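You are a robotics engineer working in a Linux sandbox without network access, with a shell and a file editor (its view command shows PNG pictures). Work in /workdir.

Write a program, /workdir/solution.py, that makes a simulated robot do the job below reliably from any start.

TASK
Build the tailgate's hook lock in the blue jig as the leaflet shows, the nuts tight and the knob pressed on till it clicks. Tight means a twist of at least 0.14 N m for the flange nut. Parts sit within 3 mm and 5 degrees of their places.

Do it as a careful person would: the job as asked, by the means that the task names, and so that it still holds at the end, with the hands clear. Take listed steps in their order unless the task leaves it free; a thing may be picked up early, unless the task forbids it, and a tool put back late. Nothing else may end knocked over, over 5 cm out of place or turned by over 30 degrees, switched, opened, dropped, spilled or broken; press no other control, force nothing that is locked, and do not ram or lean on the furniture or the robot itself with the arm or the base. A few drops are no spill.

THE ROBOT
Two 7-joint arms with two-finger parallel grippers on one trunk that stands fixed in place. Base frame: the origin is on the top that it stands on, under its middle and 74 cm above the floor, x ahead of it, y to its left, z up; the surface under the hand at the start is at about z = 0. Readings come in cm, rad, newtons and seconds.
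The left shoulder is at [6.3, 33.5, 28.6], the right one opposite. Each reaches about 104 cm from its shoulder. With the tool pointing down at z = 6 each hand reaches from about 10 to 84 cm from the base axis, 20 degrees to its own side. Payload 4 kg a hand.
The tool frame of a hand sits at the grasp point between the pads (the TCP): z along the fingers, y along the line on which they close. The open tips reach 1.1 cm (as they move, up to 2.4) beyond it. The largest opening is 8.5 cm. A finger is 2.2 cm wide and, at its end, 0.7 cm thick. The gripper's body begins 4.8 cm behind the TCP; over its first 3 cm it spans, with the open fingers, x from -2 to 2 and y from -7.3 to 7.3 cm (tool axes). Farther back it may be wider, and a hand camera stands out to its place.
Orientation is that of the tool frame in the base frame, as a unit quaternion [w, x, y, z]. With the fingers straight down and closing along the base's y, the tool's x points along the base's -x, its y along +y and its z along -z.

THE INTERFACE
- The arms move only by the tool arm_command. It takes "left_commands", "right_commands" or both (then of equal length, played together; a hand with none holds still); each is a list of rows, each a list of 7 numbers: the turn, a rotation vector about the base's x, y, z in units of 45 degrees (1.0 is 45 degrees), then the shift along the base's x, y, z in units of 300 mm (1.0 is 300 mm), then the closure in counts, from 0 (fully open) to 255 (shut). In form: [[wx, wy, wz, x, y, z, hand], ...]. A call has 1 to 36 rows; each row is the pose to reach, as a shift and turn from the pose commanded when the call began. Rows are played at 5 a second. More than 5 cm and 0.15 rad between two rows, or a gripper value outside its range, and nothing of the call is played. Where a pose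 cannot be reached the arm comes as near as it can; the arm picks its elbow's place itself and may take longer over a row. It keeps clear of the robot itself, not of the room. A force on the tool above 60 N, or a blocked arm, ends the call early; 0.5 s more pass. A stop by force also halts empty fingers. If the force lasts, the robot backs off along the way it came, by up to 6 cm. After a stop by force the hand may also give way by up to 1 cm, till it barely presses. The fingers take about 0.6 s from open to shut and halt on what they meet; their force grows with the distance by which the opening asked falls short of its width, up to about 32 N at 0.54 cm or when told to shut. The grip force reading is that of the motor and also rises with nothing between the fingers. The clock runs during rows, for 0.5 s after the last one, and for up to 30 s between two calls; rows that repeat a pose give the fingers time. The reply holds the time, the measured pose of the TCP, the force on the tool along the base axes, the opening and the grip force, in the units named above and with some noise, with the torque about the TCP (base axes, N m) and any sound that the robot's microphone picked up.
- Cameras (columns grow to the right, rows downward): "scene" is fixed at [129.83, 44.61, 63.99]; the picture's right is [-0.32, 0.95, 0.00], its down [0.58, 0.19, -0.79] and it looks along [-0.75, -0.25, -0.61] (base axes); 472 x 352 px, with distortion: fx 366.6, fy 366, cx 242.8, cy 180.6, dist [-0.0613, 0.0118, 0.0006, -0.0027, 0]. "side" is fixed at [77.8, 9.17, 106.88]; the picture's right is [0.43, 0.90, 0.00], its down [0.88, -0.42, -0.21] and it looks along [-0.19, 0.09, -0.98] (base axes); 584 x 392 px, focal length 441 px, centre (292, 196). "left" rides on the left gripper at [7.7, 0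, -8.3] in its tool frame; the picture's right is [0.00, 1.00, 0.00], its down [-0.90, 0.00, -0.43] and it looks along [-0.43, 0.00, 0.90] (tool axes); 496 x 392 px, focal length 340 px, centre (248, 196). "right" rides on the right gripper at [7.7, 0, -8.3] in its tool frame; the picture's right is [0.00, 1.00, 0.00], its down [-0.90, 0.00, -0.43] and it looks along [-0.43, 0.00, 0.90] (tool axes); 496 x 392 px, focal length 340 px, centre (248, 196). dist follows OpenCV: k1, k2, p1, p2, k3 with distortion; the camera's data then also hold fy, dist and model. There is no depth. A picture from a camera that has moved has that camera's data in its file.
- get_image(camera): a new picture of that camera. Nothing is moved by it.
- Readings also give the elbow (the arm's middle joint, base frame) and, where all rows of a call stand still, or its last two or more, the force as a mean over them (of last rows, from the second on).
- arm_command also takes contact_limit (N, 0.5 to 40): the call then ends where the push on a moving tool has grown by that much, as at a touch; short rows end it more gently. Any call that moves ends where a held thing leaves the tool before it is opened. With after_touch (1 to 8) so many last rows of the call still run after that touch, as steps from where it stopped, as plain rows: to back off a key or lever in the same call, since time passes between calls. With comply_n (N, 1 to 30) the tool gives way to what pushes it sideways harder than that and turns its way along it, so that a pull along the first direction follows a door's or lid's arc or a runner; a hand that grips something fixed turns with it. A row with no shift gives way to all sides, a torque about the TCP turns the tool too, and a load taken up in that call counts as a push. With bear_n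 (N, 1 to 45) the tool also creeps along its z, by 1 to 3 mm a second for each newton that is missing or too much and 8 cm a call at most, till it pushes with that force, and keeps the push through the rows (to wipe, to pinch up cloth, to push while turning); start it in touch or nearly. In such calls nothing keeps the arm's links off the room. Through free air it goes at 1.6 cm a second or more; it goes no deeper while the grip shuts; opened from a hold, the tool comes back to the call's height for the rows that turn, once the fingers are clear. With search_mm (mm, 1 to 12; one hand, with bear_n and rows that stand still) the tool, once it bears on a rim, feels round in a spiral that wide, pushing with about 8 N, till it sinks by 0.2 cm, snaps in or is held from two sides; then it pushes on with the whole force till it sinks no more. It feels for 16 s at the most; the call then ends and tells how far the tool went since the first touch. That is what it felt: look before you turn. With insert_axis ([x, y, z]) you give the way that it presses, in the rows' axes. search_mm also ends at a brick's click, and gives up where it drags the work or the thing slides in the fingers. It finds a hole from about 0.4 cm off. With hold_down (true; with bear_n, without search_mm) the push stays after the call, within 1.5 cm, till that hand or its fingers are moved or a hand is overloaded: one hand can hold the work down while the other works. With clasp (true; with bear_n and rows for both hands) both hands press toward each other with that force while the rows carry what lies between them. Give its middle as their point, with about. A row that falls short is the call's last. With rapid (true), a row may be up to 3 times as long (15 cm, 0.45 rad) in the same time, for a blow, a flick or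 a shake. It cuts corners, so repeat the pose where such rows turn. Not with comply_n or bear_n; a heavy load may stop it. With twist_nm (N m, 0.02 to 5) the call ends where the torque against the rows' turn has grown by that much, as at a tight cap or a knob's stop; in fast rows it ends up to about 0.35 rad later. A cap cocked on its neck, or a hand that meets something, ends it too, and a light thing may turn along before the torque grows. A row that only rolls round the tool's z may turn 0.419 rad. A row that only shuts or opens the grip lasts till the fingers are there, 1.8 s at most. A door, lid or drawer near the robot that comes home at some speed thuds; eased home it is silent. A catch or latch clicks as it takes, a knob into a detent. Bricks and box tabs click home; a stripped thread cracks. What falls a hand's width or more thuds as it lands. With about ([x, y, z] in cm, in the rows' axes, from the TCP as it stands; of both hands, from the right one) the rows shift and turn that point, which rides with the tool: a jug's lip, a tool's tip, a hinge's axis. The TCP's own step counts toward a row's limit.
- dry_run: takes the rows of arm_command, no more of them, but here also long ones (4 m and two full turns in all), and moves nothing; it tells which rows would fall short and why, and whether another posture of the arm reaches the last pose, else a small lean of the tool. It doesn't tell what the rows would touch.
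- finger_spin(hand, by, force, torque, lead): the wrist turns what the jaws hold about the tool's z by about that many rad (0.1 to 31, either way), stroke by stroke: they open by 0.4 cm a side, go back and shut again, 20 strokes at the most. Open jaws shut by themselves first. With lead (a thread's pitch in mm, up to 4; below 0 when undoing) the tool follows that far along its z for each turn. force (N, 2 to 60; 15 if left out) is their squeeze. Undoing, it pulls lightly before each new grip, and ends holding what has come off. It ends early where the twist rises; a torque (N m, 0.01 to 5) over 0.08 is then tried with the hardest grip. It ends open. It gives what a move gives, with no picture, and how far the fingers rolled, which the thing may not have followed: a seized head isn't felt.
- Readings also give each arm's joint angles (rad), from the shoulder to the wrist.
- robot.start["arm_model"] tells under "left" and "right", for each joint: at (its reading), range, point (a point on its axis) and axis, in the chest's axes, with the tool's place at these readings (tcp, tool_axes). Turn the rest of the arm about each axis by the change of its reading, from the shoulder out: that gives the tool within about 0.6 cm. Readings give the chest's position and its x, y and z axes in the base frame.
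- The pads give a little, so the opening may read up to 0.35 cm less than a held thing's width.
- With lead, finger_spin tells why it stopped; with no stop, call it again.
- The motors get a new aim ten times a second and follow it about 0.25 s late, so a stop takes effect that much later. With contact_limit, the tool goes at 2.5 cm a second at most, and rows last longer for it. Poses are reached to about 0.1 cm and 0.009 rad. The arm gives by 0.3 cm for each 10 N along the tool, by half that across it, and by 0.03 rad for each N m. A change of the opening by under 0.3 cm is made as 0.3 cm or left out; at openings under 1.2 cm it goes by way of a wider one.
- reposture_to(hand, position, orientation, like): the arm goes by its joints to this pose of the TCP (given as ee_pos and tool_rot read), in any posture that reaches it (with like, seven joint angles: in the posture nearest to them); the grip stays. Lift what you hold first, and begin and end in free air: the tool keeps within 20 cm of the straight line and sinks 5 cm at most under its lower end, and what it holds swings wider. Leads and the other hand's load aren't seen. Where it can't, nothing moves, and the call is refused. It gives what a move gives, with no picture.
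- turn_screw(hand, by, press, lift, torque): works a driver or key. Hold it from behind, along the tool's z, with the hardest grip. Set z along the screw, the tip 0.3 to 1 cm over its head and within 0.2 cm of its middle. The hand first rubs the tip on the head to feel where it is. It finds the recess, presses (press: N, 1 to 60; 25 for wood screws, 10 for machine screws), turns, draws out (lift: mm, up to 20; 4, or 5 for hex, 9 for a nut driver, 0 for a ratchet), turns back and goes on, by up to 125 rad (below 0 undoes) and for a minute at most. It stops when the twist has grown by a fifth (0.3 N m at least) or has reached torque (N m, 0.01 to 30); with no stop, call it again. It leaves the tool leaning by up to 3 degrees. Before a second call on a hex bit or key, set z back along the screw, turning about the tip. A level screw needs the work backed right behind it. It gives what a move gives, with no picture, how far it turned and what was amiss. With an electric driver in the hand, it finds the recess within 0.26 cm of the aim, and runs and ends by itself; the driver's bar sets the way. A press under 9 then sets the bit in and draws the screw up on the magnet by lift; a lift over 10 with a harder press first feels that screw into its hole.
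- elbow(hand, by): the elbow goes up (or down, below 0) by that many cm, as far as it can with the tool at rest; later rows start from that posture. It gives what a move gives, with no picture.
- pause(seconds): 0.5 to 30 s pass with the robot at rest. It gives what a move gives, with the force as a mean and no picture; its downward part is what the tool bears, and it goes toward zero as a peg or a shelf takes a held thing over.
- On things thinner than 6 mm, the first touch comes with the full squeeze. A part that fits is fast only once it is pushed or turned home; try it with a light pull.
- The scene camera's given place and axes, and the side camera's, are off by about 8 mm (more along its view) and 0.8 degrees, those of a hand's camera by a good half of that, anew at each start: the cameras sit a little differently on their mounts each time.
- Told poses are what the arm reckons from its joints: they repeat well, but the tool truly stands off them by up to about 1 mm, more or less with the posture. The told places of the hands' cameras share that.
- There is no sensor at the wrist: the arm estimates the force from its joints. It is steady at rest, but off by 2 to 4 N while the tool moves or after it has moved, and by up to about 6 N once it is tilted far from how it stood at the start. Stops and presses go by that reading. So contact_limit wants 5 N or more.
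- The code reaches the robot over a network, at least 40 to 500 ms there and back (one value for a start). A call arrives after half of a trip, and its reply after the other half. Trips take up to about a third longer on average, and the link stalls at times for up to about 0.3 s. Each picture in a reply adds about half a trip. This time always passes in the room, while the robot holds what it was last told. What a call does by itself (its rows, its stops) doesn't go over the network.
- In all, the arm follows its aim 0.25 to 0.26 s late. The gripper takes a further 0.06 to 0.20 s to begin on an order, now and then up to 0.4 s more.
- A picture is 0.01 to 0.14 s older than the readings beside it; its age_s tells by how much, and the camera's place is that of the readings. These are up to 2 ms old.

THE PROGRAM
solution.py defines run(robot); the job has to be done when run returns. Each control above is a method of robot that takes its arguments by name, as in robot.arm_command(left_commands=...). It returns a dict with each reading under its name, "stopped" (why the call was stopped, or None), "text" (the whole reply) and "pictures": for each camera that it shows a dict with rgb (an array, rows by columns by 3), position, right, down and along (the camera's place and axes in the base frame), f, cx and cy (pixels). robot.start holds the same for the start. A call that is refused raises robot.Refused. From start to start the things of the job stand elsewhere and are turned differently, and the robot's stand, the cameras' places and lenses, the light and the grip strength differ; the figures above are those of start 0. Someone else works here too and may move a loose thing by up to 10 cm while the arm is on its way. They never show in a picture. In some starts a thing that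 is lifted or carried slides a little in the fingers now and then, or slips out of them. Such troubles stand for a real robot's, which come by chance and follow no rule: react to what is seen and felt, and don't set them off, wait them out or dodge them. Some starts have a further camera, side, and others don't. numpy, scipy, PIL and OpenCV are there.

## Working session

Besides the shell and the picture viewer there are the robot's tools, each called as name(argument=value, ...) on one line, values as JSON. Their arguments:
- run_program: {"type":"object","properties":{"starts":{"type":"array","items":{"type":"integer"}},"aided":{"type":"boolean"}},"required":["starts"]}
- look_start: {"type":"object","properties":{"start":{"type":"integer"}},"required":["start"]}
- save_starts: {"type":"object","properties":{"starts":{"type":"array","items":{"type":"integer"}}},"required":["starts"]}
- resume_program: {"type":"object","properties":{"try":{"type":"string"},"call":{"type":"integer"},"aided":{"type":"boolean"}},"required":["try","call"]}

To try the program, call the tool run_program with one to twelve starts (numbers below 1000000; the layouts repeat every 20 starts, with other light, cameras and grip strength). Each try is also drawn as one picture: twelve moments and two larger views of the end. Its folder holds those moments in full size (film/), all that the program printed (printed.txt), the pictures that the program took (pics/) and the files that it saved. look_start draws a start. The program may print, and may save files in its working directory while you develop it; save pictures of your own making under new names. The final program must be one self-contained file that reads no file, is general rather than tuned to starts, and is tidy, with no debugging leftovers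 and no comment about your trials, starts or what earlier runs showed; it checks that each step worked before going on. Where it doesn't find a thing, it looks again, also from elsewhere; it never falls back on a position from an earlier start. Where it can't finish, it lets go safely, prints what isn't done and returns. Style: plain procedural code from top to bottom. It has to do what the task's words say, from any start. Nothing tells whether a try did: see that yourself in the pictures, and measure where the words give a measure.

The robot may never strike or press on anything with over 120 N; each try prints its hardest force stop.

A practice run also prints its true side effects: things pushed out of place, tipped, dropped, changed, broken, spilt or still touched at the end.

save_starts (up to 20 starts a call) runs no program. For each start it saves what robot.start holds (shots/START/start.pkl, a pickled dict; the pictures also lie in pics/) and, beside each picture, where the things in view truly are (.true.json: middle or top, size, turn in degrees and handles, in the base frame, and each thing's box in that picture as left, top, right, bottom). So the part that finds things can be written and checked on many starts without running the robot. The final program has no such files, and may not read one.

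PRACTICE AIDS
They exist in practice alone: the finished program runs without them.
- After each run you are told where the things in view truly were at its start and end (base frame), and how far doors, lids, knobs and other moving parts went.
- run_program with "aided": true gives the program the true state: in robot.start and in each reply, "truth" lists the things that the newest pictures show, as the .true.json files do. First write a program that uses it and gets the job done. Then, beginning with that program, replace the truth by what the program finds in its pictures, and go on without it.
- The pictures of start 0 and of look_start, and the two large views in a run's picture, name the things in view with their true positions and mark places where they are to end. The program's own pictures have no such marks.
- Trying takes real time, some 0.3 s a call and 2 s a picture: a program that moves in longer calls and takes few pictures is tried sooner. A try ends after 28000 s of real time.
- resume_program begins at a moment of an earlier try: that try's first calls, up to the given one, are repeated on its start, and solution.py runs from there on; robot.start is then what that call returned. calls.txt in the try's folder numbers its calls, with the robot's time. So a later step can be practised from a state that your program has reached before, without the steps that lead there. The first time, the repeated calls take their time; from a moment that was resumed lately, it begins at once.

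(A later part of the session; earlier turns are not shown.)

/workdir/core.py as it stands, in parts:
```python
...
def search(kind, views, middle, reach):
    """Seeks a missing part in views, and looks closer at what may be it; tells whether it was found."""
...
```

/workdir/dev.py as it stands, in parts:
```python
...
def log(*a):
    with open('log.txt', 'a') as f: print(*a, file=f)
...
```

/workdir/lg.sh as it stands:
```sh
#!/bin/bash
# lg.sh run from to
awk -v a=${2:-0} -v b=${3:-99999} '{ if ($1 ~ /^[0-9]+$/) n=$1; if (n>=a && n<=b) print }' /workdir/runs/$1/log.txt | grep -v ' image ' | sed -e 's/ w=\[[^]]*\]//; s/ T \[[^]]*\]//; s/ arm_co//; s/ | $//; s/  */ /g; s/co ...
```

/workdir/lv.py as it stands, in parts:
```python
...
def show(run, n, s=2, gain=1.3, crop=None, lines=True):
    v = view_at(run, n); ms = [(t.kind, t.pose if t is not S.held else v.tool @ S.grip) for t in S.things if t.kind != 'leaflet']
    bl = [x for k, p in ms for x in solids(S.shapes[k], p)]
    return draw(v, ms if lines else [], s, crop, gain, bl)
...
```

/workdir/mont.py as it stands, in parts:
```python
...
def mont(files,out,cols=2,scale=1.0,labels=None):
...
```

```bash
cd /workdir && cat > sm.py <<'E'
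import sys, glob, re
for d in sorted(glob.glob(f'/workdir/runs/{sys.argv[1]}*')):
    pr = open(d + '/printed.txt').read().strip().split('\n'); out = []; n = 0; st = ''; stuck = 0; ref = 0; plans = 0; slide = 0
    for l in open(d + '/log.txt'):
        w = l.split()
        if not w: continue
        if w[0].isdigit(): n = w[0]
        if w[0] == 'CHECKPOINT': st = ''.join(w[3:5]); continue
        tag = f'{n}[{st}]'
        m = re.search(r'blocked|left the tool|thud|crack|Traceback|above 60|out of reach', l)
        if 'REFUSED' in l: ref += 1
        elif m and int(n) > 2: out.append(f'{tag}!{m.group(0)}')
        if w[0] != '#': continue
        nums = [float(x) for x in re.findall(r'-?\d+\.?\d*(?:e-?\d+)?', l.replace('float64', ''))]
        k = w[1]
        if k == 'stuck': stuck += 1
        if k == 'plan': plans += 1
        if k == 'grip' and len(nums) > 3 and abs(nums[3]) > .2: slide += 1
        if k == 'SLIPPED': out.append(f'{tag}SLIP{[round(x) for x in nums]}')
        if k == 'closer': out.append(f'{tag}closer({nums[1]:.0f},{nums[2]:.0f})->{nums[4] if len(nums) > 4 else None}')
        if k == 'missing' and '[]' not in l: out.append(l.strip()[2:])
        if k in ('still', 'settle', 'grip') and nums[0] < .5 or (k == 'review' and nums[0] < .6 and (w[-1] == 'True' or nums[0] < .5)): out.append(f'{tag}{k}{"" if k != "review" or w[-1] == "True" else "-" + w[2]}={nums[0]:.2f}')
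        if k == 'rolled' and not 34 < nums[0] < 42: out.append(f'{tag}rolled={nums[0]}')
        if k == 'seat' and (abs(nums[2]) > .25 or max(map(abs, nums[:2])) > .3): out.append(f'{tag}seat{nums[:3]}')
    print(d.split('/')[-1], '|', ' / '.join(pr[-2:])[:150], f'| plans {plans} stuck {stuck} refused {ref} slides {slide} |', ' '.join(out[:int(sys.argv[2]) if len(sys.argv) > 2 else 25]))
E
python sm.py 023
```

```text
023_start20 | Not seen in place at the end: hook / 19 1428.1 66 | plans 20 stuck 9 refused 2 slides 1 | 92[1buffer]seat[0.017, -0.031, -0.577] 522[18knob]seat[-0.101, 0.063, -0.254]
023_start21 | The lock is built. / 19 1673.8 81 | plans 23 stuck 9 refused 0 slides 5 | 301[9link]seat[0.073, -0.019, -0.259] 564[17safety]seat[0.094, 0.047, 0.268]
023_start24 | The lock is built. / 19 1529.8 72 | plans 24 stuck 8 refused 1 slides 0 | 
023_start28 | The lock is built. / 19 1641.4 90 | plans 23 stuck 2 refused 0 slides 0 | 75[1buffer]review=0.48 555[17safety]seat[0.033, 0.008, 0.254] 579[18knob]seat[-0.25, -0.013, -0.275]
023_start29 | The lock is built. / 19 1419.5 77 | plans 23 stuck 7 refused 0 slides 0 | 
023_start32 | The lock is built. / 19 1627.2 78 | plans 19 stuck 7 refused 0 slides 1 | missing ['bush'] 55[]closer(77,-28)->0.93 349[12collar]review=0.01
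```

run_program(starts=[22,23,25,26,27,30,31,33,34,35,36,37])

```text
start 22: the program ran to its end; ended at 1528 s after 566 calls; force stops 0; side effects: none; picture: runs/024_start22/film.png
truly, at the start (base frame, cm): back plate middle [85.1, 2.5, 2.8], turned -151.0 degrees; lock hook middle [82.9, 18.8, 0.5], turned 174.0 degrees; lock lever middle [92.1, 32.6, 1.4], turned -56.0 degrees; link bar middle [60.6, 30.5, 0.4], turned 91.0 degrees; pivot bush middle [11.9, 3.8, 1.7], turned -165.0 degrees; thrust washer middle [50.8, 31.0, 1.4], turned 179.0 degrees; spacer collar middle [4.9, 7.0, 0.9], turned -35.0 degrees; pivot bush middle [33.9, 11.7, 1.7], turned 45.0 degrees; thrust washer middle [44.8, 31.1, 1.4], turned -180.0 degrees; spacer collar middle [24.0, 0.0, 0.9], turned -143.0 degrees; rubber buffer middle [6.9, 23.5, 1.7], turned 135.0 degrees; cover plate middle [22.2, 8.2, 1.2], turned 178.0 degrees; safety pin middle [27.1, 18.5, 0.8], turned -120.0 degrees; flange nut middle [34.5, 1.4, 0.7], turned 105.0 degrees; flange nut middle [33.9, 26.2, 0.7], turned 171.0 degrees; flange nut middle [47.2, 3.8, 0.7], turned -83.0 degrees
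truly, at the end (base frame, cm): back plate middle [49.2, 15.8, 3.8], turned -180.0 degrees; lock hook middle [58.0, 16.5, 2.2], turned 180.0 degrees; lock lever middle [42.3, 16.9, 3.1], turned -179.0 degrees; link bar middle [49.9, 19.0, 3.1], turned -180.0 degrees; pivot bush middle [45.8, 15.7, 3.0], turned 12.0 degrees; thrust washer middle [54.2, 15.7, 1.5], turned -17.0 degrees; spacer collar middle [45.8, 15.7, 3.6], turned -154.0 degrees; pivot bush middle [54.2, 15.7, 2.9], turned 87.0 degrees; thrust washer middle [45.8, 15.7, 1.5], turned 12.0 degrees; spacer collar middle [54.2, 15.7, 3.6], turned -93.0 degrees; rubber buffer middle [50.0, 13.1, 3.0], turned 127.0 degrees; cover plate middle [48.7, 16.1, 5.8], turned -179.0 degrees; safety pin middle [42.7, 15.7, 4.0], turned -49.0 degrees; flange nut middle [45.8, 15.7, 5.6], turned 14.0 degrees; flange nut middle [50.0, 13.1, 5.6], turned -168.0 degrees; flange nut middle [54.2, 15.7, 5.6], turned 13.0 degrees
The lock is built.
19 1528.2 77

start 23: the program ran to its end; ended at 1445 s after 559 calls; force stops 0; side effects: none; picture: runs/024_start23/film.png
truly, at the start (base frame, cm): back plate middle [15.6, -19.7, 2.8], turned -177.0 degrees; lock hook middle [38.2, -31.3, 0.5], turned -178.0 degrees; lock lever middle [24.8, -33.7, 1.4], turned 7.0 degrees; link bar middle [46.4, -0.3, 0.4], turned -118.0 degrees; pivot bush middle [44.1, -8.1, 1.7], turned 83.0 degrees; thrust washer middle [49.5, -32.1, 1.4], turned 0.0 degrees; spacer collar middle [100.2, -28.1, 0.9], turned -137.0 degrees; link pin middle [72.5, -33.0, 3.9], turned 0.0 degrees; pivot bush middle [64.8, -3.2, 1.7], turned 151.0 degrees; thrust washer middle [55.1, -31.2, 1.4], turned 5.0 degrees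; spacer collar middle [65.9, -36.3, 0.9], turned -46.0 degrees; link pin middle [78.0, -33.0, 3.9], turned 0.0 degrees; rubber buffer middle [47.9, -7.8, 1.7], turned -53.0 degrees; cover plate middle [80.6, -9.5, 1.2], turned 95.0 degrees; safety pin middle [87.4, -28.5, 0.8], turned 67.0 degrees; flange nut middle [71.2, -19.0, 0.7], turned -146.0 degrees
truly, at the end (base frame, cm): back plate middle [50.8, -15.9, 3.8], turned 0.0 degrees; lock hook middle [41.9, -16.5, 2.2], turned 0.0 degrees; lock lever middle [57.7, -17.1, 3.1], turned 0.0 degrees; link bar middle [50.0, -19.0, 3.1], turned -180.0 degrees; pivot bush middle [45.8, -15.7, 2.9], turned -62.0 degrees; thrust washer middle [54.1, -15.8, 1.5], turned -136.0 degrees; spacer collar middle [54.2, -15.8, 3.6], turned -47.0 degrees; link pin middle [46.5, -19.0, 3.1], turned -150.0 degrees; pivot bush middle [54.2, -15.8, 3.0], turned 136.0 degrees; thrust washer middle [45.7, -15.8, 1.5], turned 105.0 degrees; spacer collar middle [45.8, -15.8, 3.6], turned 29.0 degrees; link pin middle [53.3, -19.0, 3.1], turned -167.0 degrees; rubber buffer middle [50.0, -13.1, 3.0], turned -97.0 degrees; cover plate middle [51.3, -16.2, 5.8], turned 0.0 degrees; safety pin middle [57.3, -15.8, 4.0], turned 100.0 degrees; flange nut middle [54.2, -15.8, 5.6], turned 12.0 degrees
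The lock is built.
19 1444.5 66

start 25: the program ran to its end; ended at 1477 s after 598 calls; force stops 0; side effects: none; picture: runs/024_start25/film.png
truly, at the start (base frame, cm): back plate middle [81.6, 1.7, 2.8], turned -159.0 degrees; lock hook middle [77.2, 22.8, 0.5], turned -112.0 degrees; lock lever middle [90.3, 29.5, 1.4], turned 68.0 degrees; link bar middle [59.1, 34.5, 0.4], turned -123.0 degrees; pivot bush middle [22.0, 9.5, 1.7], turned -169.0 degrees; thrust washer middle [51.0, 31.5, 1.4], turned 180.0 degrees; spacer collar middle [40.6, 27.3, 0.9], turned 178.0 degrees; link pin middle [27.5, 33.0, 3.9], turned 180.0 degrees; pivot bush middle [33.2, 27.5, 1.7], turned 134.0 degrees; thrust washer middle [45.2, 31.4, 1.4], turned 172.0 degrees; spacer collar middle [36.6, 31.9, 0.9], turned -14.0 degrees; rubber buffer middle [46.4, 37.3, 1.7], turned -114.0 degrees; cover plate middle [16.1, -4.4, 1.2], turned -160.0 degrees; safety pin middle [15.0, 12.9, 0.8], turned 139.0 degrees; flange nut middle [19.2, 27.3, 0.7], turned -141.0 degrees; flange nut middle [19.5, 20.8, 0.7], turned -38.0 degrees
truly, at the end (base frame, cm): back plate middle [49.1, 15.9, 3.8], turned 179.0 degrees; lock hook middle [57.9, 16.4, 2.2], turned 180.0 degrees; lock lever middle [42.2, 17.1, 3.1], turned 179.0 degrees; link bar middle [49.9, 19.0, 3.1], turned 0.0 degrees; pivot bush middle [54.1, 15.7, 3.0], turned 41.0 degrees; thrust washer middle [54.1, 15.6, 1.5], turned -31.0 degrees; spacer collar middle [54.2, 15.7, 3.6], turned 83.0 degrees; pivot bush middle [45.7, 15.7, 3.0], turned -30.0 degrees; thrust washer middle [45.7, 15.7, 1.5], turned 19.0 degrees; spacer collar middle [45.6, 15.8, 3.6], turned 30.0 degrees; rubber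 buffer middle [49.9, 13.1, 3.0], turned 64.0 degrees; cover plate middle [48.6, 16.2, 5.8], turned 179.0 degrees; safety pin middle [42.7, 15.8, 4.0], turned 116.0 degrees; flange nut middle [49.9, 13.1, 5.6], turned 13.0 degrees; flange nut middle [45.7, 15.7, 5.6], turned 135.0 degrees; flange nut middle [54.1, 15.7, 5.6], turned 75.0 degrees
The lock is built.
19 1476.9 70

start 26: the program ran to its end; ended at 336 s after 130 calls; force stops 0; side effects: none; picture: runs/024_start26/film.png
truly, at the start (base frame, cm): back plate middle [91.1, -1.7, 2.8], turned 71.0 degrees; lock hook middle [81.0, 28.3, 0.5], turned 168.0 degrees; lock lever middle [75.5, 13.5, 1.4], turned -21.0 degrees; link bar middle [60.7, 28.5, 0.4], turned 63.0 degrees; pivot bush middle [36.0, 23.5, 1.7], turned 37.0 degrees; thrust washer middle [51.1, 31.0, 1.4], turned 174.0 degrees; spacer collar middle [18.2, 25.3, 0.9], turned 16.0 degrees; link pin middle [27.5, 33.0, 3.9], turned 180.0 degrees; pivot bush middle [28.1, 17.3, 1.7], turned -103.0 degrees; thrust washer middle [45.4, 31.3, 1.4], turned -180.0 degrees; spacer collar middle [6.8, 20.5, 0.9], turned -25.0 degrees; link pin middle [22.0, 33.0, 3.9], turned -180.0 degrees; rubber buffer middle [69.7, 35.3, 1.7], turned -134.0 degrees; cover plate middle [20.2, -5.7, 1.2], turned 72.0 degrees; safety pin middle [33.7, 13.3, 1.3], turned -79.0 degrees; flange nut middle [50.8, 26.3, 0.7], turned -29.0 degrees
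truly, at the end (base frame, cm): back plate middle [41.8, 2.1, 3.3], turned 159.0 degrees; lock hook middle [81.0, 28.3, 0.5], turned 168.0 degrees; lock lever middle [75.5, 13.5, 1.4], turned -21.0 degrees; link bar middle [60.7, 28.5, 0.4], turned 63.0 degrees; pivot bush middle [36.0, 23.5, 1.7], turned 37.0 degrees; thrust washer middle [51.1, 31.0, 1.4], turned 174.0 degrees; spacer collar middle [18.2, 25.3, 0.9], turned 16.0 degrees; link pin middle [27.5, 33.0, 3.9], turned 180.0 degrees; pivot bush middle [28.1, 17.3, 1.7], turned -103.0 degrees; thrust washer middle [45.4, 31.3, 1.4], turned -180.0 degrees; spacer collar middle [6.8, 20.5, 0.9], turned -25.0 degrees; link pin middle [22.0, 33.0, 3.9], turned -180.0 degrees; rubber buffer middle [69.7, 35.3, 1.7], turned -134.0 degrees; cover plate middle [20.2, -5.7, 1.2], turned 72.0 degrees; safety pin middle [33.7, 13.3, 1.3], turned -79.0 degrees; flange nut middle [50.8, 26.3, 0.7], turned -29.0 degrees
Not built in: back plate, buffer, bush, bush, washer, washer, lever, hook, link bar, link pin, link pin, collar, collar, cover plate, nut, nut, nut, safety pin, knob
0 335.9 103

start 27: the program ran to its end; ended at 1724 s after 580 calls; force stops 0; side effects: none; picture: runs/024_start27/film.png
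truly, at the start (base frame, cm): back plate middle [90.3, 2.8, 2.8], turned -160.0 degrees; lock hook middle [76.4, 18.7, 0.5], turned 155.0 degrees; lock lever middle [77.7, 31.8, 1.4], turned 25.0 degrees; link bar middle [37.3, 30.2, 0.4], turned -85.0 degrees; pivot bush middle [29.8, 38.1, 1.7], turned -168.0 degrees; thrust washer middle [51.4, 32.1, 1.4], turned 179.0 degrees; spacer collar middle [27.7, 28.7, 0.9], turned -99.0 degrees; link pin middle [27.5, 33.0, 3.9], turned 180.0 degrees; pivot bush middle [15.3, 24.9, 1.7], turned -45.0 degrees; thrust washer middle [45.0, 31.5, 1.4], turned 180.0 degrees; spacer collar middle [47.4, 25.2, 0.9], turned -105.0 degrees; link pin middle [22.0, 33.0, 3.9], turned -180.0 degrees; rubber buffer middle [53.0, 5.1, 1.7], turned -72.0 degrees; cover plate middle [22.6, 9.3, 1.2], turned 180.0 degrees; safety pin middle [26.9, 21.9, 0.8], turned 154.0 degrees; flange nut middle [18.9, -3.0, 0.7], turned 174.0 degrees
truly, at the end (base frame, cm): back plate middle [49.2, 15.8, 3.8], turned 180.0 degrees; lock hook middle [58.0, 16.5, 2.2], turned -180.0 degrees; lock lever middle [42.2, 17.0, 3.1], turned -180.0 degrees; link bar middle [50.0, 19.0, 3.1], turned -1.0 degrees; pivot bush middle [54.2, 15.7, 2.9], turned 0.0 degrees; thrust washer middle [54.2, 15.7, 1.5], turned 179.0 degrees; spacer collar middle [45.8, 15.7, 3.6], turned 75.0 degrees; link pin middle [53.4, 19.0, 3.1], turned 118.0 degrees; pivot bush middle [45.8, 15.7, 3.0], turned 101.0 degrees; thrust washer middle [45.8, 15.7, 1.5], turned -15.0 degrees; spacer collar middle [54.2, 15.7, 3.6], turned -85.0 degrees; link pin middle [46.6, 19.0, 3.1], turned 30.0 degrees; rubber buffer middle [50.0, 13.1, 2.9], turned -67.0 degrees; cover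 plate middle [48.7, 16.2, 5.8], turned 179.0 degrees; safety pin middle [42.7, 15.7, 4.0], turned 124.0 degrees; flange nut middle [54.2, 15.7, 5.6], turned -108.0 degrees
The lock is built.
19 1723.4 84

start 30: the program ran to its end; ended at 838 s after 412 calls; force stops 0; side effects: none; picture: runs/024_start30/film.png
truly, at the start (base frame, cm): back plate middle [85.3, 7.1, 2.8], turned -105.0 degrees; lock hook middle [76.7, 24.7, 0.5], turned 179.0 degrees; lock lever middle [90.1, 25.6, 1.4], turned 90.0 degrees; link bar middle [60.3, 28.3, 0.4], turned 67.0 degrees; pivot bush middle [30.3, 25.0, 1.7], turned -142.0 degrees; thrust washer middle [51.0, 31.5, 1.4], turned 180.0 degrees; spacer collar middle [24.9, 27.0, 0.9], turned 81.0 degrees; link pin middle [27.5, 33.0, 3.9], turned 180.0 degrees; pivot bush middle [35.3, 36.1, 1.7], turned -142.0 degrees; thrust washer middle [45.0, 31.5, 1.4], turned 180.0 degrees; spacer collar middle [-0.3, 23.5, 0.9], turned 47.0 degrees; link pin middle [22.0, 33.0, 3.9], turned -180.0 degrees; rubber buffer middle [39.6, 5.1, 1.7], turned -38.0 degrees; cover plate middle [19.9, 8.1, 1.2], turned -180.0 degrees; safety pin middle [32.8, 19.5, 1.3], turned -100.0 degrees; flange nut middle [25.2, 20.6, 0.7], turned -2.0 degrees
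truly, at the end (base frame, cm): back plate middle [49.9, 16.3, 4.4], turned 160.0 degrees; lock hook middle [76.7, 24.7, 0.5], turned 179.0 degrees; lock lever middle [90.1, 25.6, 1.4], turned 90.0 degrees; link bar middle [60.3, 28.3, 0.4], turned 67.0 degrees; pivot bush middle [30.3, 25.0, 1.7], turned -142.0 degrees; thrust washer middle [51.0, 31.5, 1.4], turned 180.0 degrees; spacer collar middle [24.9, 27.0, 0.9], turned 81.0 degrees; link pin middle [27.5, 33.0, 3.9], turned 180.0 degrees; pivot bush middle [35.3, 36.1, 1.7], turned -142.0 degrees; thrust washer middle [45.0, 31.5, 1.4], turned 180.0 degrees; link pin middle [22.0, 33.0, 3.9], turned -180.0 degrees; rubber buffer middle [48.2, 14.9, 3.5], turned -17.0 degrees; cover plate middle [19.9, 8.1, 1.2], turned -180.0 degrees; safety pin middle [32.8, 19.5, 1.3], turned -100.0 degrees; flange nut middle [25.2, 20.6, 0.7], turned -2.0 degrees; flange nut middle [44.6, 3.6, 0.7], turned -147.0 degrees
Not built in: buffer, bush, bush, washer, washer, lever, hook, link bar, link pin, link pin, collar, collar, cover plate, nut, nut, nut, safety pin, knob
Not seen in place at the end: back plate
1 837.8 126

start 31: the program ran to its end; ended at 1459 s after 561 calls; force stops 0; side effects: none; picture: runs/024_start31/film.png
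truly, at the start (base frame, cm): back plate middle [87.8, 4.8, 2.8], turned 29.0 degrees; lock hook middle [73.0, 30.1, 0.5], turned 8.0 degrees; lock lever middle [86.3, 28.4, 1.4], turned 76.0 degrees; link bar middle [62.5, 29.8, 0.4], turned -112.0 degrees; pivot bush middle [44.7, 34.2, 1.7], turned -7.0 degrees; thrust washer middle [56.0, 31.5, 1.4], turned 180.0 degrees; spacer collar middle [38.6, 35.2, 0.9], turned 122.0 degrees; link pin middle [32.5, 33.0, 3.9], turned 180.0 degrees; pivot bush middle [56.7, 6.1, 1.7], turned -60.0 degrees; thrust washer middle [49.7, 31.6, 1.4], turned 179.0 degrees; spacer collar middle [15.8, 25.4, 0.9], turned 101.0 degrees; rubber buffer middle [11.3, 19.4, 1.7], turned 45.0 degrees; cover plate middle [26.3, 10.4, 1.2], turned 10.0 degrees; safety pin middle [5.1, 20.4, 0.8], turned -14.0 degrees; flange nut middle [46.0, 3.3, 0.7], turned -163.0 degrees; flange nut middle [44.8, 29.2, 0.7], turned -35.0 degrees
truly, at the end (base frame, cm): back plate middle [54.2, 15.9, 3.8], turned 180.0 degrees; lock hook middle [63.0, 16.5, 2.2], turned 180.0 degrees; lock lever middle [47.3, 17.1, 3.1], turned -180.0 degrees; link bar middle [55.0, 18.9, 3.1], turned -179.0 degrees; pivot bush middle [59.3, 15.7, 2.9], turned -90.0 degrees; thrust washer middle [59.2, 15.8, 1.5], turned -31.0 degrees; spacer collar middle [59.3, 15.8, 3.6], turned -164.0 degrees; pivot bush middle [50.8, 15.8, 3.0], turned -134.0 degrees; thrust washer middle [50.8, 15.7, 1.5], turned 16.0 degrees; spacer collar middle [50.8, 15.8, 3.6], turned -123.0 degrees; rubber buffer middle [55.1, 13.1, 3.0], turned 11.0 degrees; cover plate middle [53.8, 16.2, 5.8], turned 180.0 degrees; safety pin middle [47.8, 15.7, 4.0], turned 161.0 degrees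; flange nut middle [59.2, 15.7, 5.6], turned 133.0 degrees; flange nut middle [50.8, 15.7, 5.6], turned -107.0 degrees; flange nut middle [55.0, 13.1, 5.6], turned -177.0 degrees
The lock is built.
19 1459.0 73

start 33: the program ran to its end; ended at 1693 s after 641 calls; force stops 0; side effects: none; picture: runs/024_start33/film.png
truly, at the start (base frame, cm): back plate middle [17.5, -3.6, 2.8], turned 46.0 degrees; lock hook middle [13.7, -21.5, 0.5], turned 93.0 degrees; lock lever middle [28.4, -30.3, 1.4], turned -19.0 degrees; link bar middle [38.7, -5.7, 0.4], turned -138.0 degrees; pivot bush middle [42.3, -33.2, 1.7], turned 169.0 degrees; thrust washer middle [49.0, -32.0, 1.4], turned 9.0 degrees; spacer collar middle [89.9, -26.7, 0.9], turned 55.0 degrees; link pin middle [72.5, -33.0, 3.9], turned 0.0 degrees; pivot bush middle [76.2, -2.4, 1.7], turned -25.0 degrees; thrust washer middle [55.3, -31.8, 1.4], turned 2.0 degrees; spacer collar middle [74.4, -6.6, 0.9], turned 73.0 degrees; link pin middle [78.0, -33.0, 3.9], turned 0.0 degrees; rubber buffer middle [53.0, -2.9, 1.7], turned 139.0 degrees; cover plate middle [75.0, -15.0, 1.2], turned 4.0 degrees; safety pin middle [60.9, -33.4, 0.8], turned 37.0 degrees; flange nut middle [75.9, -38.1, 0.7], turned -20.0 degrees
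truly, at the end (base frame, cm): back plate middle [50.8, -15.9, 3.8], turned 0.0 degrees; lock hook middle [42.0, -16.4, 2.2], turned 0.0 degrees; lock lever middle [57.7, -17.1, 3.1], turned -1.0 degrees; link bar middle [50.0, -18.9, 3.1], turned -179.0 degrees; pivot bush middle [45.8, -15.7, 2.9], turned 0.0 degrees; spacer collar middle [54.2, -15.7, 3.6], turned 124.0 degrees; link pin middle [46.6, -19.0, 3.1], turned 178.0 degrees; pivot bush middle [54.1, -15.7, 3.0], turned 112.0 degrees; thrust washer middle [45.7, -15.7, 1.5], turned -45.0 degrees; spacer collar middle [45.8, -15.7, 3.6], turned 118.0 degrees; link pin middle [53.4, -18.9, 3.1], turned -86.0 degrees; rubber buffer middle [49.9, -13.1, 3.0], turned -32.0 degrees; cover plate middle [51.2, -16.2, 5.8], turned 0.0 degrees; safety pin middle [57.3, -15.7, 4.0], turned 102.0 degrees; flange nut middle [54.2, -15.7, 5.6], turned -167.0 degrees; flange nut middle [45.8, -15.7, 5.6], turned 73.0 degrees
The lock is built.
19 1693.2 84

start 34: the program ran to its end; ended at 1792 s after 667 calls; force stops 0; side effects: none; picture: runs/024_start34/film.png
truly, at the start (base frame, cm): back plate middle [86.4, 9.0, 2.8], turned -159.0 degrees; lock hook middle [77.1, 27.1, 0.5], turned 176.0 degrees; lock lever middle [79.9, 36.2, 1.4], turned -174.0 degrees; link bar middle [68.9, 9.4, 0.4], turned 35.0 degrees; pivot bush middle [15.6, 22.8, 1.7], turned 155.0 degrees; thrust washer middle [51.0, 31.5, 1.4], turned 180.0 degrees; spacer collar middle [10.6, 26.0, 0.9], turned -138.0 degrees; link pin middle [27.5, 33.0, 3.9], turned 180.0 degrees; pivot bush middle [58.1, 28.0, 1.7], turned -152.0 degrees; thrust washer middle [45.4, 31.9, 1.4], turned -175.0 degrees;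 spacer collar middle [32.2, 35.9, 0.9], turned -75.0 degrees; link pin middle [22.0, 33.0, 3.9], turned -180.0 degrees; rubber buffer middle [65.8, 37.4, 1.7], turned -95.0 degrees; cover plate middle [14.6, -3.5, 1.2], turned -143.0 degrees; safety pin middle [36.9, 30.5, 0.8], turned -51.0 degrees; flange nut middle [24.1, 25.6, 0.7], turned 31.0 degrees
truly, at the end (base frame, cm): back plate middle [49.1, 15.8, 3.8], turned 180.0 degrees; lock hook middle [57.9, 16.4, 2.2], turned -180.0 degrees; lock lever middle [42.2, 17.0, 3.1], turned 179.0 degrees; link bar middle [50.0, 18.9, 3.1], turned 0.0 degrees; pivot bush middle [45.7, 15.7, 3.0], turned 59.0 degrees; thrust washer middle [54.1, 15.7, 1.5], turned -74.0 degrees; spacer collar middle [45.7, 15.7, 3.6], turned 5.0 degrees; link pin middle [46.7, 18.9, 3.1], turned 48.0 degrees; pivot bush middle [54.1, 15.6, 2.9], turned -31.0 degrees; thrust washer middle [45.7, 15.7, 1.5], turned -89.0 degrees; spacer collar middle [54.2, 15.7, 3.6], turned -59.0 degrees; link pin middle [53.4, 18.9, 3.1], turned 151.0 degrees; rubber buffer middle [49.9, 13.1, 2.9], turned 118.0 degrees; cover plate middle [48.7, 16.1, 5.8], turned 179.0 degrees; safety pin middle [42.7, 15.7, 4.0], turned 170.0 degrees; flange nut middle [49.9, 13.1, 5.6], turned 70.0 degrees
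The lock is built.
19 1791.4 197

start 35: the program ran to its end; ended at 1560 s after 654 calls; force stops 0; side effects: none; picture: runs/024_start35/film.png
truly, at the start (base frame, cm): back plate middle [78.0, 7.3, 2.8], turned -9.0 degrees; lock hook middle [73.8, 22.9, 0.5], turned -122.0 degrees; lock lever middle [90.8, 24.2, 1.4], turned -116.0 degrees; link bar middle [55.6, 36.1, 0.4], turned -11.0 degrees; pivot bush middle [28.4, 20.7, 1.7], turned 42.0 degrees; thrust washer middle [51.0, 31.5, 1.4], turned 180.0 degrees; spacer collar middle [8.7, 0.8, 0.9], turned -164.0 degrees; link pin middle [27.5, 33.0, 3.9], turned 180.0 degrees; pivot bush middle [11.7, 25.3, 1.7], turned 43.0 degrees; thrust washer middle [45.0, 31.5, 1.4], turned 180.0 degrees; spacer collar middle [23.5, -4.5, 0.9], turned -169.0 degrees; link pin middle [22.0, 33.0, 3.9], turned -180.0 degrees; rubber buffer middle [57.1, 27.6, 1.7], turned -8.0 degrees; cover plate middle [22.8, 7.6, 1.2], turned -178.0 degrees; safety pin middle [30.6, 27.6, 0.8], turned -102.0 degrees; flange nut middle [39.8, 25.8, 0.7], turned -52.0 degrees
truly, at the end (base frame, cm): back plate middle [49.2, 15.9, 3.8], turned 179.0 degrees; lock hook middle [57.9, 16.5, 2.2], turned -180.0 degrees; lock lever middle [42.2, 17.0, 3.1], turned -178.0 degrees; link bar middle [49.9, 19.0, 3.1], turned 0.0 degrees; pivot bush middle [54.2, 15.7, 3.0], turned -149.0 degrees; thrust washer middle [54.2, 15.6, 1.5], turned -91.0 degrees; spacer collar middle [45.7, 15.8, 3.6], turned -48.0 degrees; link pin middle [53.3, 19.0, 3.1], turned 132.0 degrees; pivot bush middle [45.8, 15.8, 3.0], turned 59.0 degrees; thrust washer middle [45.7, 15.8, 1.5], turned 70.0 degrees; spacer collar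 middle [54.2, 15.7, 3.6], turned -107.0 degrees; rubber buffer middle [50.0, 13.1, 3.0], turned 140.0 degrees; cover plate middle [48.7, 16.1, 5.8], turned 179.0 degrees; safety pin middle [42.7, 15.8, 4.0], turned 139.0 degrees; flange nut middle [45.8, 15.7, 5.6], turned -165.0 degrees; flange nut middle [50.0, 13.1, 5.6], turned -108.0 degrees
The lock is built.
19 1559.6 85

start 36: the program ran to its end; ended at 1544 s after 588 calls; force stops 0; side effects: none; picture: runs/024_start36/film.png
truly, at the start (base frame, cm): back plate middle [23.9, -7.4, 2.8], turned 9.0 degrees; lock hook middle [27.0, -27.7, 0.5], turned -74.0 degrees; lock lever middle [5.9, -20.9, 1.4], turned 169.0 degrees; link bar middle [59.2, -33.6, 0.4], turned 111.0 degrees; pivot bush middle [43.7, -33.4, 1.7], turned 125.0 degrees; thrust washer middle [49.0, -31.5, 1.4], turned 0.0 degrees; spacer collar middle [76.2, -20.4, 0.9], turned 59.0 degrees; link pin middle [72.5, -33.0, 3.9], turned 0.0 degrees; pivot bush middle [65.2, -23.7, 1.7], turned 41.0 degrees; thrust washer middle [55.0, -31.5, 1.4], turned 0.0 degrees; spacer collar middle [72.2, -28.4, 0.9], turned 169.0 degrees; link pin middle [78.0, -33.0, 3.9], turned 0.0 degrees; rubber buffer middle [85.5, -23.1, 1.7], turned -76.0 degrees; cover plate middle [80.5, -1.1, 1.2], turned 173.0 degrees; safety pin middle [88.0, -17.7, 0.8], turned 134.0 degrees; flange nut middle [66.1, -34.9, 0.7], turned 28.0 degrees
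truly, at the end (base frame, cm): back plate middle [50.7, -15.9, 3.8], turned 0.0 degrees; lock hook middle [42.0, -16.5, 2.2], turned 0.0 degrees; lock lever middle [57.7, -17.1, 3.1], turned 0.0 degrees; link bar middle [50.0, -19.0, 3.1], turned 0.0 degrees; pivot bush middle [45.8, -15.8, 3.0], turned -63.0 degrees; thrust washer middle [54.1, -15.8, 1.5], turned 27.0 degrees; spacer collar middle [54.1, -15.8, 3.6], turned 106.0 degrees; link pin middle [46.6, -19.0, 3.1], turned 178.0 degrees; pivot bush middle [54.2, -15.8, 3.0], turned -135.0 degrees; thrust washer middle [45.7, -15.8, 1.5], turned -31.0 degrees; spacer collar middle [45.8, -15.8, 3.6], turned -3.0 degrees; link pin middle [53.4, -19.0, 3.1], turned -164.0 degrees; rubber buffer middle [49.9, -13.2, 3.0], turned 159.0 degrees; cover plate middle [51.3, -16.2, 5.8], turned -1.0 degrees; safety pin middle [57.2, -15.8, 4.0], turned -140.0 degrees; flange nut middle [45.7, -15.7, 5.6], turned -166.0 degrees
The lock is built.
19 1543.4 70

start 37: the program ran to its end; ended at 1576 s after 577 calls; force stops 0; side effects: none; picture: runs/024_start37/film.png
truly, at the start (base frame, cm): back plate middle [15.8, -8.7, 2.8], turned -177.0 degrees; lock hook middle [23.7, -23.7, 0.5], turned -7.0 degrees; lock lever middle [19.7, -34.7, 1.4], turned 158.0 degrees; link bar middle [36.5, -29.9, 0.4], turned -167.0 degrees; pivot bush middle [81.6, -14.1, 1.7], turned 53.0 degrees; thrust washer middle [49.0, -31.5, 1.4], turned 0.0 degrees; spacer collar middle [55.1, -5.4, 0.9], turned 154.0 degrees; link pin middle [72.5, -33.0, 3.9], turned 0.0 degrees; pivot bush middle [68.9, -19.8, 1.7], turned 62.0 degrees; thrust washer middle [55.0, -31.5, 1.4], turned 0.0 degrees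; spacer collar middle [74.3, -19.5, 0.9], turned -1.0 degrees; link pin middle [78.0, -33.0, 3.9], turned 0.0 degrees; rubber buffer middle [69.4, -25.9, 1.7], turned -80.0 degrees; cover plate middle [80.0, 4.8, 1.2], turned 79.0 degrees; safety pin middle [75.3, -26.9, 0.8], turned -22.0 degrees; flange nut middle [92.3, -34.5, 0.7], turned -166.0 degrees
truly, at the end (base frame, cm): back plate middle [50.7, -15.8, 3.8], turned 0.0 degrees; lock hook middle [41.9, -16.4, 2.2], turned -1.0 degrees; lock lever middle [57.6, -17.0, 3.1], turned 0.0 degrees; link bar middle [49.9, -18.9, 3.1], turned -179.0 degrees; pivot bush middle [45.7, -15.7, 2.9], turned 44.0 degrees; thrust washer middle [54.1, -15.7, 1.5], turned 59.0 degrees; spacer collar middle [45.7, -15.7, 3.6], turned 6.0 degrees; link pin middle [46.5, -18.9, 3.1], turned 130.0 degrees; pivot bush middle [54.1, -15.6, 3.0], turned 144.0 degrees; thrust washer middle [45.7, -15.7, 1.5], turned 90.0 degrees; spacer collar middle [54.1, -15.7, 3.6], turned 17.0 degrees; link pin middle [53.2, -18.8, 3.1], turned -80.0 degrees; rubber buffer middle [49.9, -13.1, 3.0], turned 92.0 degrees; cover plate middle [51.3, -16.1, 5.8], turned 0.0 degrees; safety pin middle [57.2, -15.7, 4.0], turned -176.0 degrees; flange nut middle [49.9, -13.1, 5.6], turned 133.0 degrees
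The lock is built.
19 1576.2 62
```

```bash
cd /workdir; python sm.py 024 22
```

```text
024_start22 | The lock is built. / 19 1528.2 77 | plans 22 stuck 5 refused 0 slides 0 | 130[3bush]grip=0.00 530[17safety]seat[-0.033, 0.036, 0.256]
024_start23 | The lock is built. / 19 1444.5 66 | plans 21 stuck 6 refused 1 slides 1 | 
024_start25 | The lock is built. / 19 1476.9 70 | plans 24 stuck 7 refused 2 slides 0 | 217[6lever]still=0.44 560[18knob]still=0.02 564[18knob]review=0.01
024_start26 | Not built in: back plate, buffer, bush, bush, washer, washer, lever, hook, link bar, link pin, link pin, collar, collar, cover plate, nut, nut, nut, s | plans 1 stuck 0 refused 0 slides 3 | 59[0back]grip=0.50 66[0back]grip=0.40 76[0back]review=0.23 89[0back]closer(41,-11)->0.68
024_start27 | The lock is built. / 19 1723.4 84 | plans 22 stuck 3 refused 1 slides 2 | missing ['bush'] 52[]closer(15,25)->0.96 68[0back]grip=0.26 71[0back]grip=0.25 81[0back]review=0.31 497[16nut]review=0.44 566[18knob]seat[-0.177, -0.144, -0.269]
024_start30 | Not seen in place at the end: back plate / 1 837.8 126 | plans 5 stuck 12 refused 0 slides 2 | 58[0back]grip=0.42 62[0back]grip=0.49 64[0back]grip=0.47 68[0back]grip=0.43 68[0back]seat[0.126, 0.108, -0.471] 95[1buffer]seat[0.108, 0.017, 0.659] 104[1buffer]seat[0.1, -0.318, 0.672] 113[1buffer]seat[-0.085, 0.212, 5.848] 141[1buffer]seat[-0.122, -0.152, 5.824] 150[1buffer]seat[0.2, 0.215, 5.858] 159[1buffer]seat[0.039, -0.092, 5.838] 187[1buffer]seat[0.044, 0.073, 5.885] 196[1buffer]seat[0.024, -0.173, 5.846] 207[1buffer]seat[-0.186, 0.656, 0.73] 208[1buffer]!left the tool 208[1buffer]SLIP[49, 13, 7] 222[1buffer]closer(49,13)->0.97 229[1buffer]still=0.42 236[1buffer]review=0.45 249[1buffer]closer(49,13)->0.54 255[1buffer]closer(49,13)->0.53 289[1buffer]closer(49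,13)->0.5
024_start31 | The lock is built. / 19 1459.0 73 | plans 22 stuck 4 refused 0 slides 2 | 109[1buffer]seat[-0.011, -0.052, -0.879] 257[7hook]still=0.34 434[14nut]still=0.44
024_start33 | The lock is built. / 19 1693.2 84 | plans 22 stuck 11 refused 0 slides 4 | missing ['nut'] 52[]closer(90,-27)->0.39 58[]closer(73,-33)->0.91 101[1buffer]seat[0.025, -0.027, 0.307] 274[7hook]seat[-0.211, 0.08, 2.729] 285[7hook]seat[-0.097, 0.016, 2.32] 296[7hook]seat[-0.151, -0.056, 2.748] 328[7hook]seat[-0.221, 0.099, 2.754]
024_start34 | The lock is built. / 19 1791.4 197 | plans 24 stuck 4 refused 2 slides 5 | 60[0back]grip=0.30 63[0back]grip=0.18 72[0back]review=0.11 116[1buffer]seat[-0.007, 0.039, 0.274] 167[3bush]settle=0.24 180[3bush]closer(46,16)->0.93 263[7hook]!left the tool 263[7hook]SLIP[73, 27, 4] 539[17safety]!left the tool 539[17safety]SLIP[36, 32, 8] 553[17safety]closer(41,27)->1.03
024_start35 | The lock is built. / 19 1559.6 85 | plans 27 stuck 3 refused 0 slides 2 | 199[6lever]still=0.01 203[6lever]review=0.03 389[12collar]!left the tool 389[12collar]SLIP[35, 0, 3] 431[13cover]!left the tool 431[13cover]SLIP[24, 7, 4] 569[17safety]!left the tool 569[17safety]SLIP[33, 27, 4] 641[18knob]seat[-0.153, -0.158, -0.259]
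024_start36 | The lock is built. / 19 1543.4 70 | plans 22 stuck 6 refused 1 slides 1 | 253[7hook]seat[-0.231, 0.014, 2.687] 468[16nut]still=0.40
024_start37 | The lock is built. / 19 1576.2 62 | plans 22 stuck 17 refused 0 slides 1 | 92[1buffer]seat[0.177, -0.173, -0.796] 366[13cover]still=0.06 370[13cover]review=0.08 570[18knob]settle=0.43
```

```bash
cd /workdir && ./lg.sh 024_start26 52 85 200 | cut -c1-230; echo; ./lg.sh 024_start30 52 82 200 | cut -c1-230
```

```text
52 t=117.7 4r d=[ 5.47 -7.989 -4.22 ] g=201 -> [87.38, -0.95, 8.88] F [1.1, -0.1, -0.1] op 1.81 0.1 
 # still 0.748
54 t=120.9 10r d=[ 0.009 0.008 -3.835] g=201 {'cl': 9} -> [87.48, -0.97, 5.03] F [2.8, 0.8, -0.6] op 1.81 0.1 
55 t=122.3 2r d=[0. 0. 0.] g=254 -> [87.46, -0.94, 5.07] F [2.4, 1.0, -0.5] op 0.97 25.8 
 # grip back plate 0.939 [-0.024 -0.006 -0.043 -0.002 0.001 0.003] 0.97
57 t=124.4 4r d=[-1.826 0.768 0.014] g=254 {'cl': 15} -> [85.61, -0.18, 5.08] F [4.0, 0.1, 1.2] op 0.97 26.0 
58 t=127.0 9r d=[-0.003 -0.006 4.007] g=254 {'cl': 14.3} -> [85.55, -0.2, 9.11] F [2.9, 1.0, -5.2] op 0.97 25.3 
 # grip back plate 0.497 [ 0.83 0.196 -0.773 0.01 -0.255 -0.056] 0.97
60 t=129.9 2r d=[-0.042 -0.014 3.021] g=254 -> [85.54, -0.2, 12.1] F [2.8, 2.4, -4.1] op 0.97 26.0 
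61 t=136.0 repost -> [41.98, 23.97, 23.95] F [0.0, 0.6, -4.8] op 0.97 25.4 
62 t=144.7 repost -> [49.65, 11.73, 11.11] F [2.8, -2.9, -3.8] op 0.97 25.7 
 # grip back plate 0.788 [ 0.669 -0.009 -0.385 -0.001 -0.232 -0.016] 0.97
 # lock [ 0.062 0.096 -0.006 -0. 0. -0. ]
64 t=154.2 repost -> [42.04, 23.94, 23.96] F [1.1, -1.2, -5.7] op 0.97 25.8 
65 t=165.0 repost -> [42.98, 2.38, 14.63] F [0.4, 0.5, -5.9] op 0.97 26.6 
 # grip back plate 0.395 [ 1.084 0.018 1.242 -0.016 -0.343 0.004] 0.97
67 t=167.2 3r d=[-0.343 -0.379 -0.546] g=254 -> [42.67, 2.0, 14.14] F [2.5, -2.1, -5.1] op 0.97 25.8 
68 t=170.8 14r d=[-0.01 0. -2.567] g=254 {'cl': 6} -> [42.59, 2.05, 11.53] F [1.8, 0.6, -5.6] op 0.97 25.6 
 # down -0.063 [41. 0. 6.313]
69 t=172.1 2r d=[0. 0. 0.] g=201 -> [42.62, 2.03, 11.55] F [2.5, -1.0, -1.5] op 1.83 0.1 
70 t=173.7 4r d=[-0.002 0.01 5.012] g=201 -> [42.61, 2.03, 16.51] F [1.7, -0.2, -0.4] op 1.83 0.0 
71 t=175.8 1r d=[-0.007 0. 1.267] g=201 -> [42.59, 2.05, 17.74] F [2.6, -0.6, -0.5] op 1.83 0.0 
72 t=189.4 repost -> [45.77, 13.66, 17.78] F [-1.0, 0.5, -1.6] op 1.83 0.1 
73 t=190.4 1r d=[ 0.039 0.03 -2.975] g=201 -> [45.86, 13.7, 14.86] F [-2.5, 2.0, -0.1] op 1.83 0.2 
75 t=192.9 3r d=[ 6.094 -3.156 -1.335] g=201 -> [51.96, 10.68, 13.56] F [-1.5, 2.4, -1.4] op 1.83 0.0 
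 # review back plate 0.228 [40.882 -0.028 6.134] True
 # review nut 0.915 [32.724 9.959 0.097] False
77 t=196.5 2r d=[0. 0. 0.] g=1 -> [51.95, 10.68, 13.53] F [-1.5, 2.4, -1.5] op 8.53 0.1 
78 t=198.7 3r d=[-2.944 4.398 0.356] g=1 -> [48.96, 14.86, 13.8] F [-1.7, 1.5, -1.0] op 8.53 0.1 
80 t=201.8 5r d=[-3.086 -8.348 5.278] g=1 -> [45.89, 6.65, 19.06] F [0.2, -1.7, -1.2] op 8.53 0.0 
82 t=204.3 6r d=[-7.292 -5.064 0.671] g=1 -> [38.63, 1.55, 19.77] F [1.1, 0.7, -0.2] op 8.53 0.1 
84 t=212.3 repost -> [28.96, -11.67, 14.47] F [2.6, 0.8, -1.2] op 8.53 0.0 

52 t=109.0 repost -> [87.22, 7.24, 8.86] F [-1.8, 0.3, -2.1] op 1.84 0.1 
 # still 0.53
54 t=111.9 10r d=[-0.002 0.017 -3.796] g=201 {'cl': 9} -> [87.22, 7.3, 5.13] F [0.2, -0.7, -2.3] op 1.84 0.1 
55 t=113.2 2r d=[0. 0. 0.] g=254 -> [87.22, 7.29, 5.13] F [2.1, 1.2, 0.2] op 0.96 32.3 
 # grip back plate 0.99 [ 0.08 -0.018 0.101 0. -0.008 -0.012] 0.96
57 t=116.0 9r d=[0.001 0.014 4.032] g=254 {'cl': 14.3} -> [87.22, 7.34, 9.06] F [-0.5, -1.4, -6.6] op 0.96 32.3 
 # grip back plate 0.417 [ 0.01 -0.167 0.032 0.003 -0.01 -0.028] 0.96
59 t=118.3 4r d=[0. 0.035 9.951] g=254 -> [87.18, 7.38, 19.01] F [1.1, 3.0, -7.6] op 0.96 31.4 
60 t=128.3 repost -> [49.79, 14.0, 19.03] F [1.0, 3.2, -5.7] op 0.96 32.4 
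61 t=129.6 3r d=[ 0.06 0.059 -7.796] g=254 -> [49.88, 14.09, 11.25] F [1.2, 1.2, -6.8] op 0.96 32.1 
 # grip back plate 0.49 [ 0.071 -0.098 -0.01 -0.006 -0.004 -0.002] 0.96
 # lock [ 0.055 0.003 0.018 -0. -0. -0.002]
63 t=131.3 2r d=[-0.022 -0.062 -3.97 ] g=254 -> [49.97, 13.82, 7.41] F [1.9, -1.9, -0.2] op 0.96 31.4 
 # grip back plate 0.474 [ 0.084 -0.088 -0.598 -0.048 0.008 -0.008] 0.96
 # lock [-0.008 -0.02 0.024 -0. -0. 0.001]
65 t=133.0 1r d=[ 0.145 -0.09 0.576] g=254 -> [50.05, 14.04, 7.87] F [2.6, 2.6, -4.4] op 0.96 32.1 
66 t=136.3 14r d=[-0.008 -0.054 -1.345] g=254 {'cl': 6} -> [50.06, 13.95, 6.93] F [1.7, 2.7, -2.8] op 0.96 32.1 stopped in row 13: TOUCH
 # stuck 0.349
67 t=153.5 2r d=[0. 0. 0.] g=254 {'bear_n': 9, 'search_mm': 2, 'insert_axis': [0, 0, -1]} -> [50.07, 14.05, 6.69] F [0.2, 4.9, 3.9] op 1.0 31.7 | the left tool went since the first touch: [-0.01, 0.17
 # grip back plate 0.426 [-0.069 0.05 -0.574 0.018 -0.004 -0.022] 1.0
 # seat [ 0.126 0.108 -0.471 0.001 -0.002 -0.039] [0.2 4.9 3.9]
69 t=156.0 2r d=[0. 0. 0.] g=201 -> [50.06, 14.05, 6.72] F [2.0, 0.6, -1.6] op 1.84 0.1 
70 t=157.3 3r d=[-0.007 0. 3.054] g=201 -> [49.89, 13.96, 9.43] F [2.0, 1.4, -1.7] op 1.84 0.2 
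 # lock [-0.019 -0.013 -0.003 -0. -0. -0. ]
 # settle back plate 0.513 [-0.017 -0.015 0. 0. -0. -0.015]
CHECKPOINT 71 step 1 buffer
72 t=159.5 2r d=[0. 0. 0.] g=165 -> [49.89, 13.96, 9.41] F [2.0, 1.4, -1.7] op 3.04 0.1 
73 t=160.4 1r d=[0. 0. 2.986] g=165 -> [49.85, 13.92, 12.37] F [0.1, 1.4, -0.4] op 3.04 0.1 
74 t=170.3 repost -> [38.89, 8.6, 12.42] F [1.1, -0.9, -0.9] op 3.04 0.0 
75 t=171.3 1r d=[-0.013 -0.002 -2.918] g=165 -> [38.81, 8.63, 9.47] F [0.8, -1.2, -1.3] op 3.04 0.1 
77 t=172.9 3r d=[-0.52 -6.989 0.01 ] g=165 -> [38.32, 1.6, 9.44] F [1.2, -0.2, 2.0] op 3.04 0.1 
 # review buffer 0.987 [39.597 5.037 0.155] True
 # review nut 0.918 [44.635 3.536 0.218] False
 # review nut 0.961 [34.267 2.177 0.184] False
 # plan buffer 0.628 True [39.459 5.039 3.608] 8.0
79 t=174.7 2r d=[ 1.127 3.426 -2.727] g=165 -> [39.46, 5.03, 6.75] F [1.7, 0.2, 0.3] op 3.04 0.0 
 # still 0.964
81 t=177.2 8r d=[-0. 0.003 -3.146] g=165 {'cl': 9} -> [39.43, 5.05, 3.6] F [2.0, -0.7, -1.6] op 3.04 0.1 
82 t=178.5 2r d=[0. 0. 0.] g=254 -> [39.43, 5.05, 3.61] F [1.8, -1.4, -0.4] op 2.16 31.8 
```

```bash
cd /workdir && cat > e.py <<'E'
exec(open('lv.py').read().split("if __name__")[0])
L = [('26', 56), ('26', 59), ('26', 63), ('26', 66), ('30', 56), ('30', 58), ('30', 62), ('30', 68), ('27', 68), ('27', 71), ('34', 60), ('34', 63)]
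mont([show('024_start' + r, n, 1) for r, n in L], '/workdir/v/a.png', 4, 1, [f'{r}:{n}' for r, n in L])
E
python e.py; ./lg.sh 024_start27 62 81 170 | grep -v review; ./lg.sh 024_start34 54 66 170
```

```text
 # grip back plate 0.943 [ 0.003 -0.013 0.017 -0.003 0. 0.004] 0.96
63 t=159.0 5r d=[-1.878 0.7 0.012] g=254 {'cl': 15} -> [89.23, 1.69, 4.94] F [2.7, -0.8, 0.0] op 0.96 28.8 
64 t=160.8 4r d=[-1.857 0.708 -0.014] g=254 {'cl': 15} -> [87.35, 2.37, 4.96] F [1.5, -1.2, 0.5] op 0.96 28.7 
65 t=163.7 9r d=[-0.006 -0.017 4.014] g=254 {'cl': 14.3} -> [87.35, 2.39, 8.97] F [1.2, -1.9, -5.8] op 0.96 28.7 
 # grip back plate 0.879 [-1.227 -0.051 -0.459 0.003 0.35 -0.056] 0.96
67 t=169.0 repost -> [49.81, 13.32, 11.41] F [1.4, -1.9, -3.8] op 0.96 28.6 
 # grip back plate 0.261 [-0.216 0.213 -0.186 0.02 0.073 0.052] 0.96
69 t=184.0 repost -> [40.77, 0.58, 11.14] F [1.6, 0.0, -6.4] op 0.96 29.0 
70 t=185.4 2r d=[ 0.001 0.022 -3.038] g=254 -> [40.79, 0.61, 8.06] F [2.1, -0.4, -1.7] op 0.96 28.9 
 # grip back plate 0.254 [-0.161 -0.148 -0.571 -0.025 0.007 -0.038] 0.96
72 t=187.7 1r d=[-0.006 -0.002 -0.487] g=254 -> [40.77, 0.61, 7.61] F [1.5, -0.4, -2.5] op 0.96 28.6 
73 t=190.3 13r d=[ 0. -0.002 -2.552] g=254 {'cl': 6} -> [40.71, 0.6, 5.7] F [0.5, -0.2, -1.1] op 0.96 28.9 stopped in row 8: TOUCH
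 # down 0.597 [41. 3. -0.04]
74 t=192.0 2r d=[0. 0. 0.] g=201 -> [40.72, 0.59, 5.7] F [0.7, -0.8, 0.3] op 1.85 0.2 
75 t=193.6 3r d=[ 0.007 -0.007 4.229] g=201 -> [40.79, 0.56, 9.94] F [0.0, 0.3, -1.0] op 1.85 0.1 
76 t=197.0 10r d=[ 0.049 -0.021 28.008] g=201 -> [40.81, 0.63, 37.94] F [1.0, -0.6, 0.8] op 1.85 0.1 
77 t=201.1 repost -> [40.07, 3.81, 37.9] F [-0.6, 0.0, -0.2] op 1.85 0.1 
78 t=203.5 7r d=[ -0.069 -0.021 -20.142] g=201 -> [39.93, 3.75, 17.82] F [-1.1, 0.0, 0.9] op 1.85 0.1 
80 t=205.8 3r d=[ 1.839 -6.748 -0.008] g=201 -> [41.81, -3.0, 17.81] F [1.4, 1.5, -0.4] op 1.85 0.1 
54 t=116.5 10r d=[ 0.058 0.012 -3.832] g=201 {'cl': 9} -> [87.47, 7.11, 4.99] F [-0.5, -0.5, 1.5] op 1.84 0.1 
55 t=117.9 2r d=[0. 0. 0.] g=254 -> [87.48, 7.12, 5.04] F [-0.4, -1.3, 0.6] op 0.95 32.3 
 # grip back plate 0.848 [ 0.02 0.017 -0.041 -0.002 0.002 0.009] 0.95
57 t=120.8 9r d=[0.062 0.016 4.017] g=254 {'cl': 14.3} -> [87.45, 7.13, 9.06] F [0.7, -2.0, -6.8] op 0.95 32.7 
 # grip back plate 0.705 [-0.492 -0.04 -0.386 -0.003 0.176 0.007] 0.95
59 t=128.6 repost -> [49.84, 13.38, 11.63] F [2.9, -2.8, 1.5] op 0.95 33.2 
 # grip back plate 0.298 [ 0.116 0.017 -0.886 0.009 -0.011 -0.023] 0.95
61 t=141.7 repost -> [37.62, -2.25, 11.09] F [0.2, -0.8, -6.7] op 0.95 32.7 
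62 t=142.8 2r d=[ 0.009 -0.025 -3.028] g=254 -> [37.58, -2.27, 8.04] F [-0.8, -0.8, -4.5] op 0.95 32.8 
 # grip back plate 0.177 [ 0.171 0.115 0.15 -0.001 -0.061 0.045] 0.95
64 t=145.2 1r d=[ 0.015 -0.001 -0.493] g=254 -> [37.65, -2.36, 7.6] F [-0.5, 0.0, -5.5] op 0.95 32.9 
65 t=146.9 14r d=[-0.006 0.026 -2.561] g=254 {'cl': 6} -> [37.68, -2.32, 6.79] F [-1.3, -1.1, -6.2] op 0.95 32.8 stopped in row 5: TOUCH
 # down 1.726 [38. 0. -0.065]
66 t=149.0 2r d=[0. 0. 0.] g=201 -> [37.64, -2.24, 6.77] F [-0.1, -1.1, -0.4] op 1.84 0.1 
```

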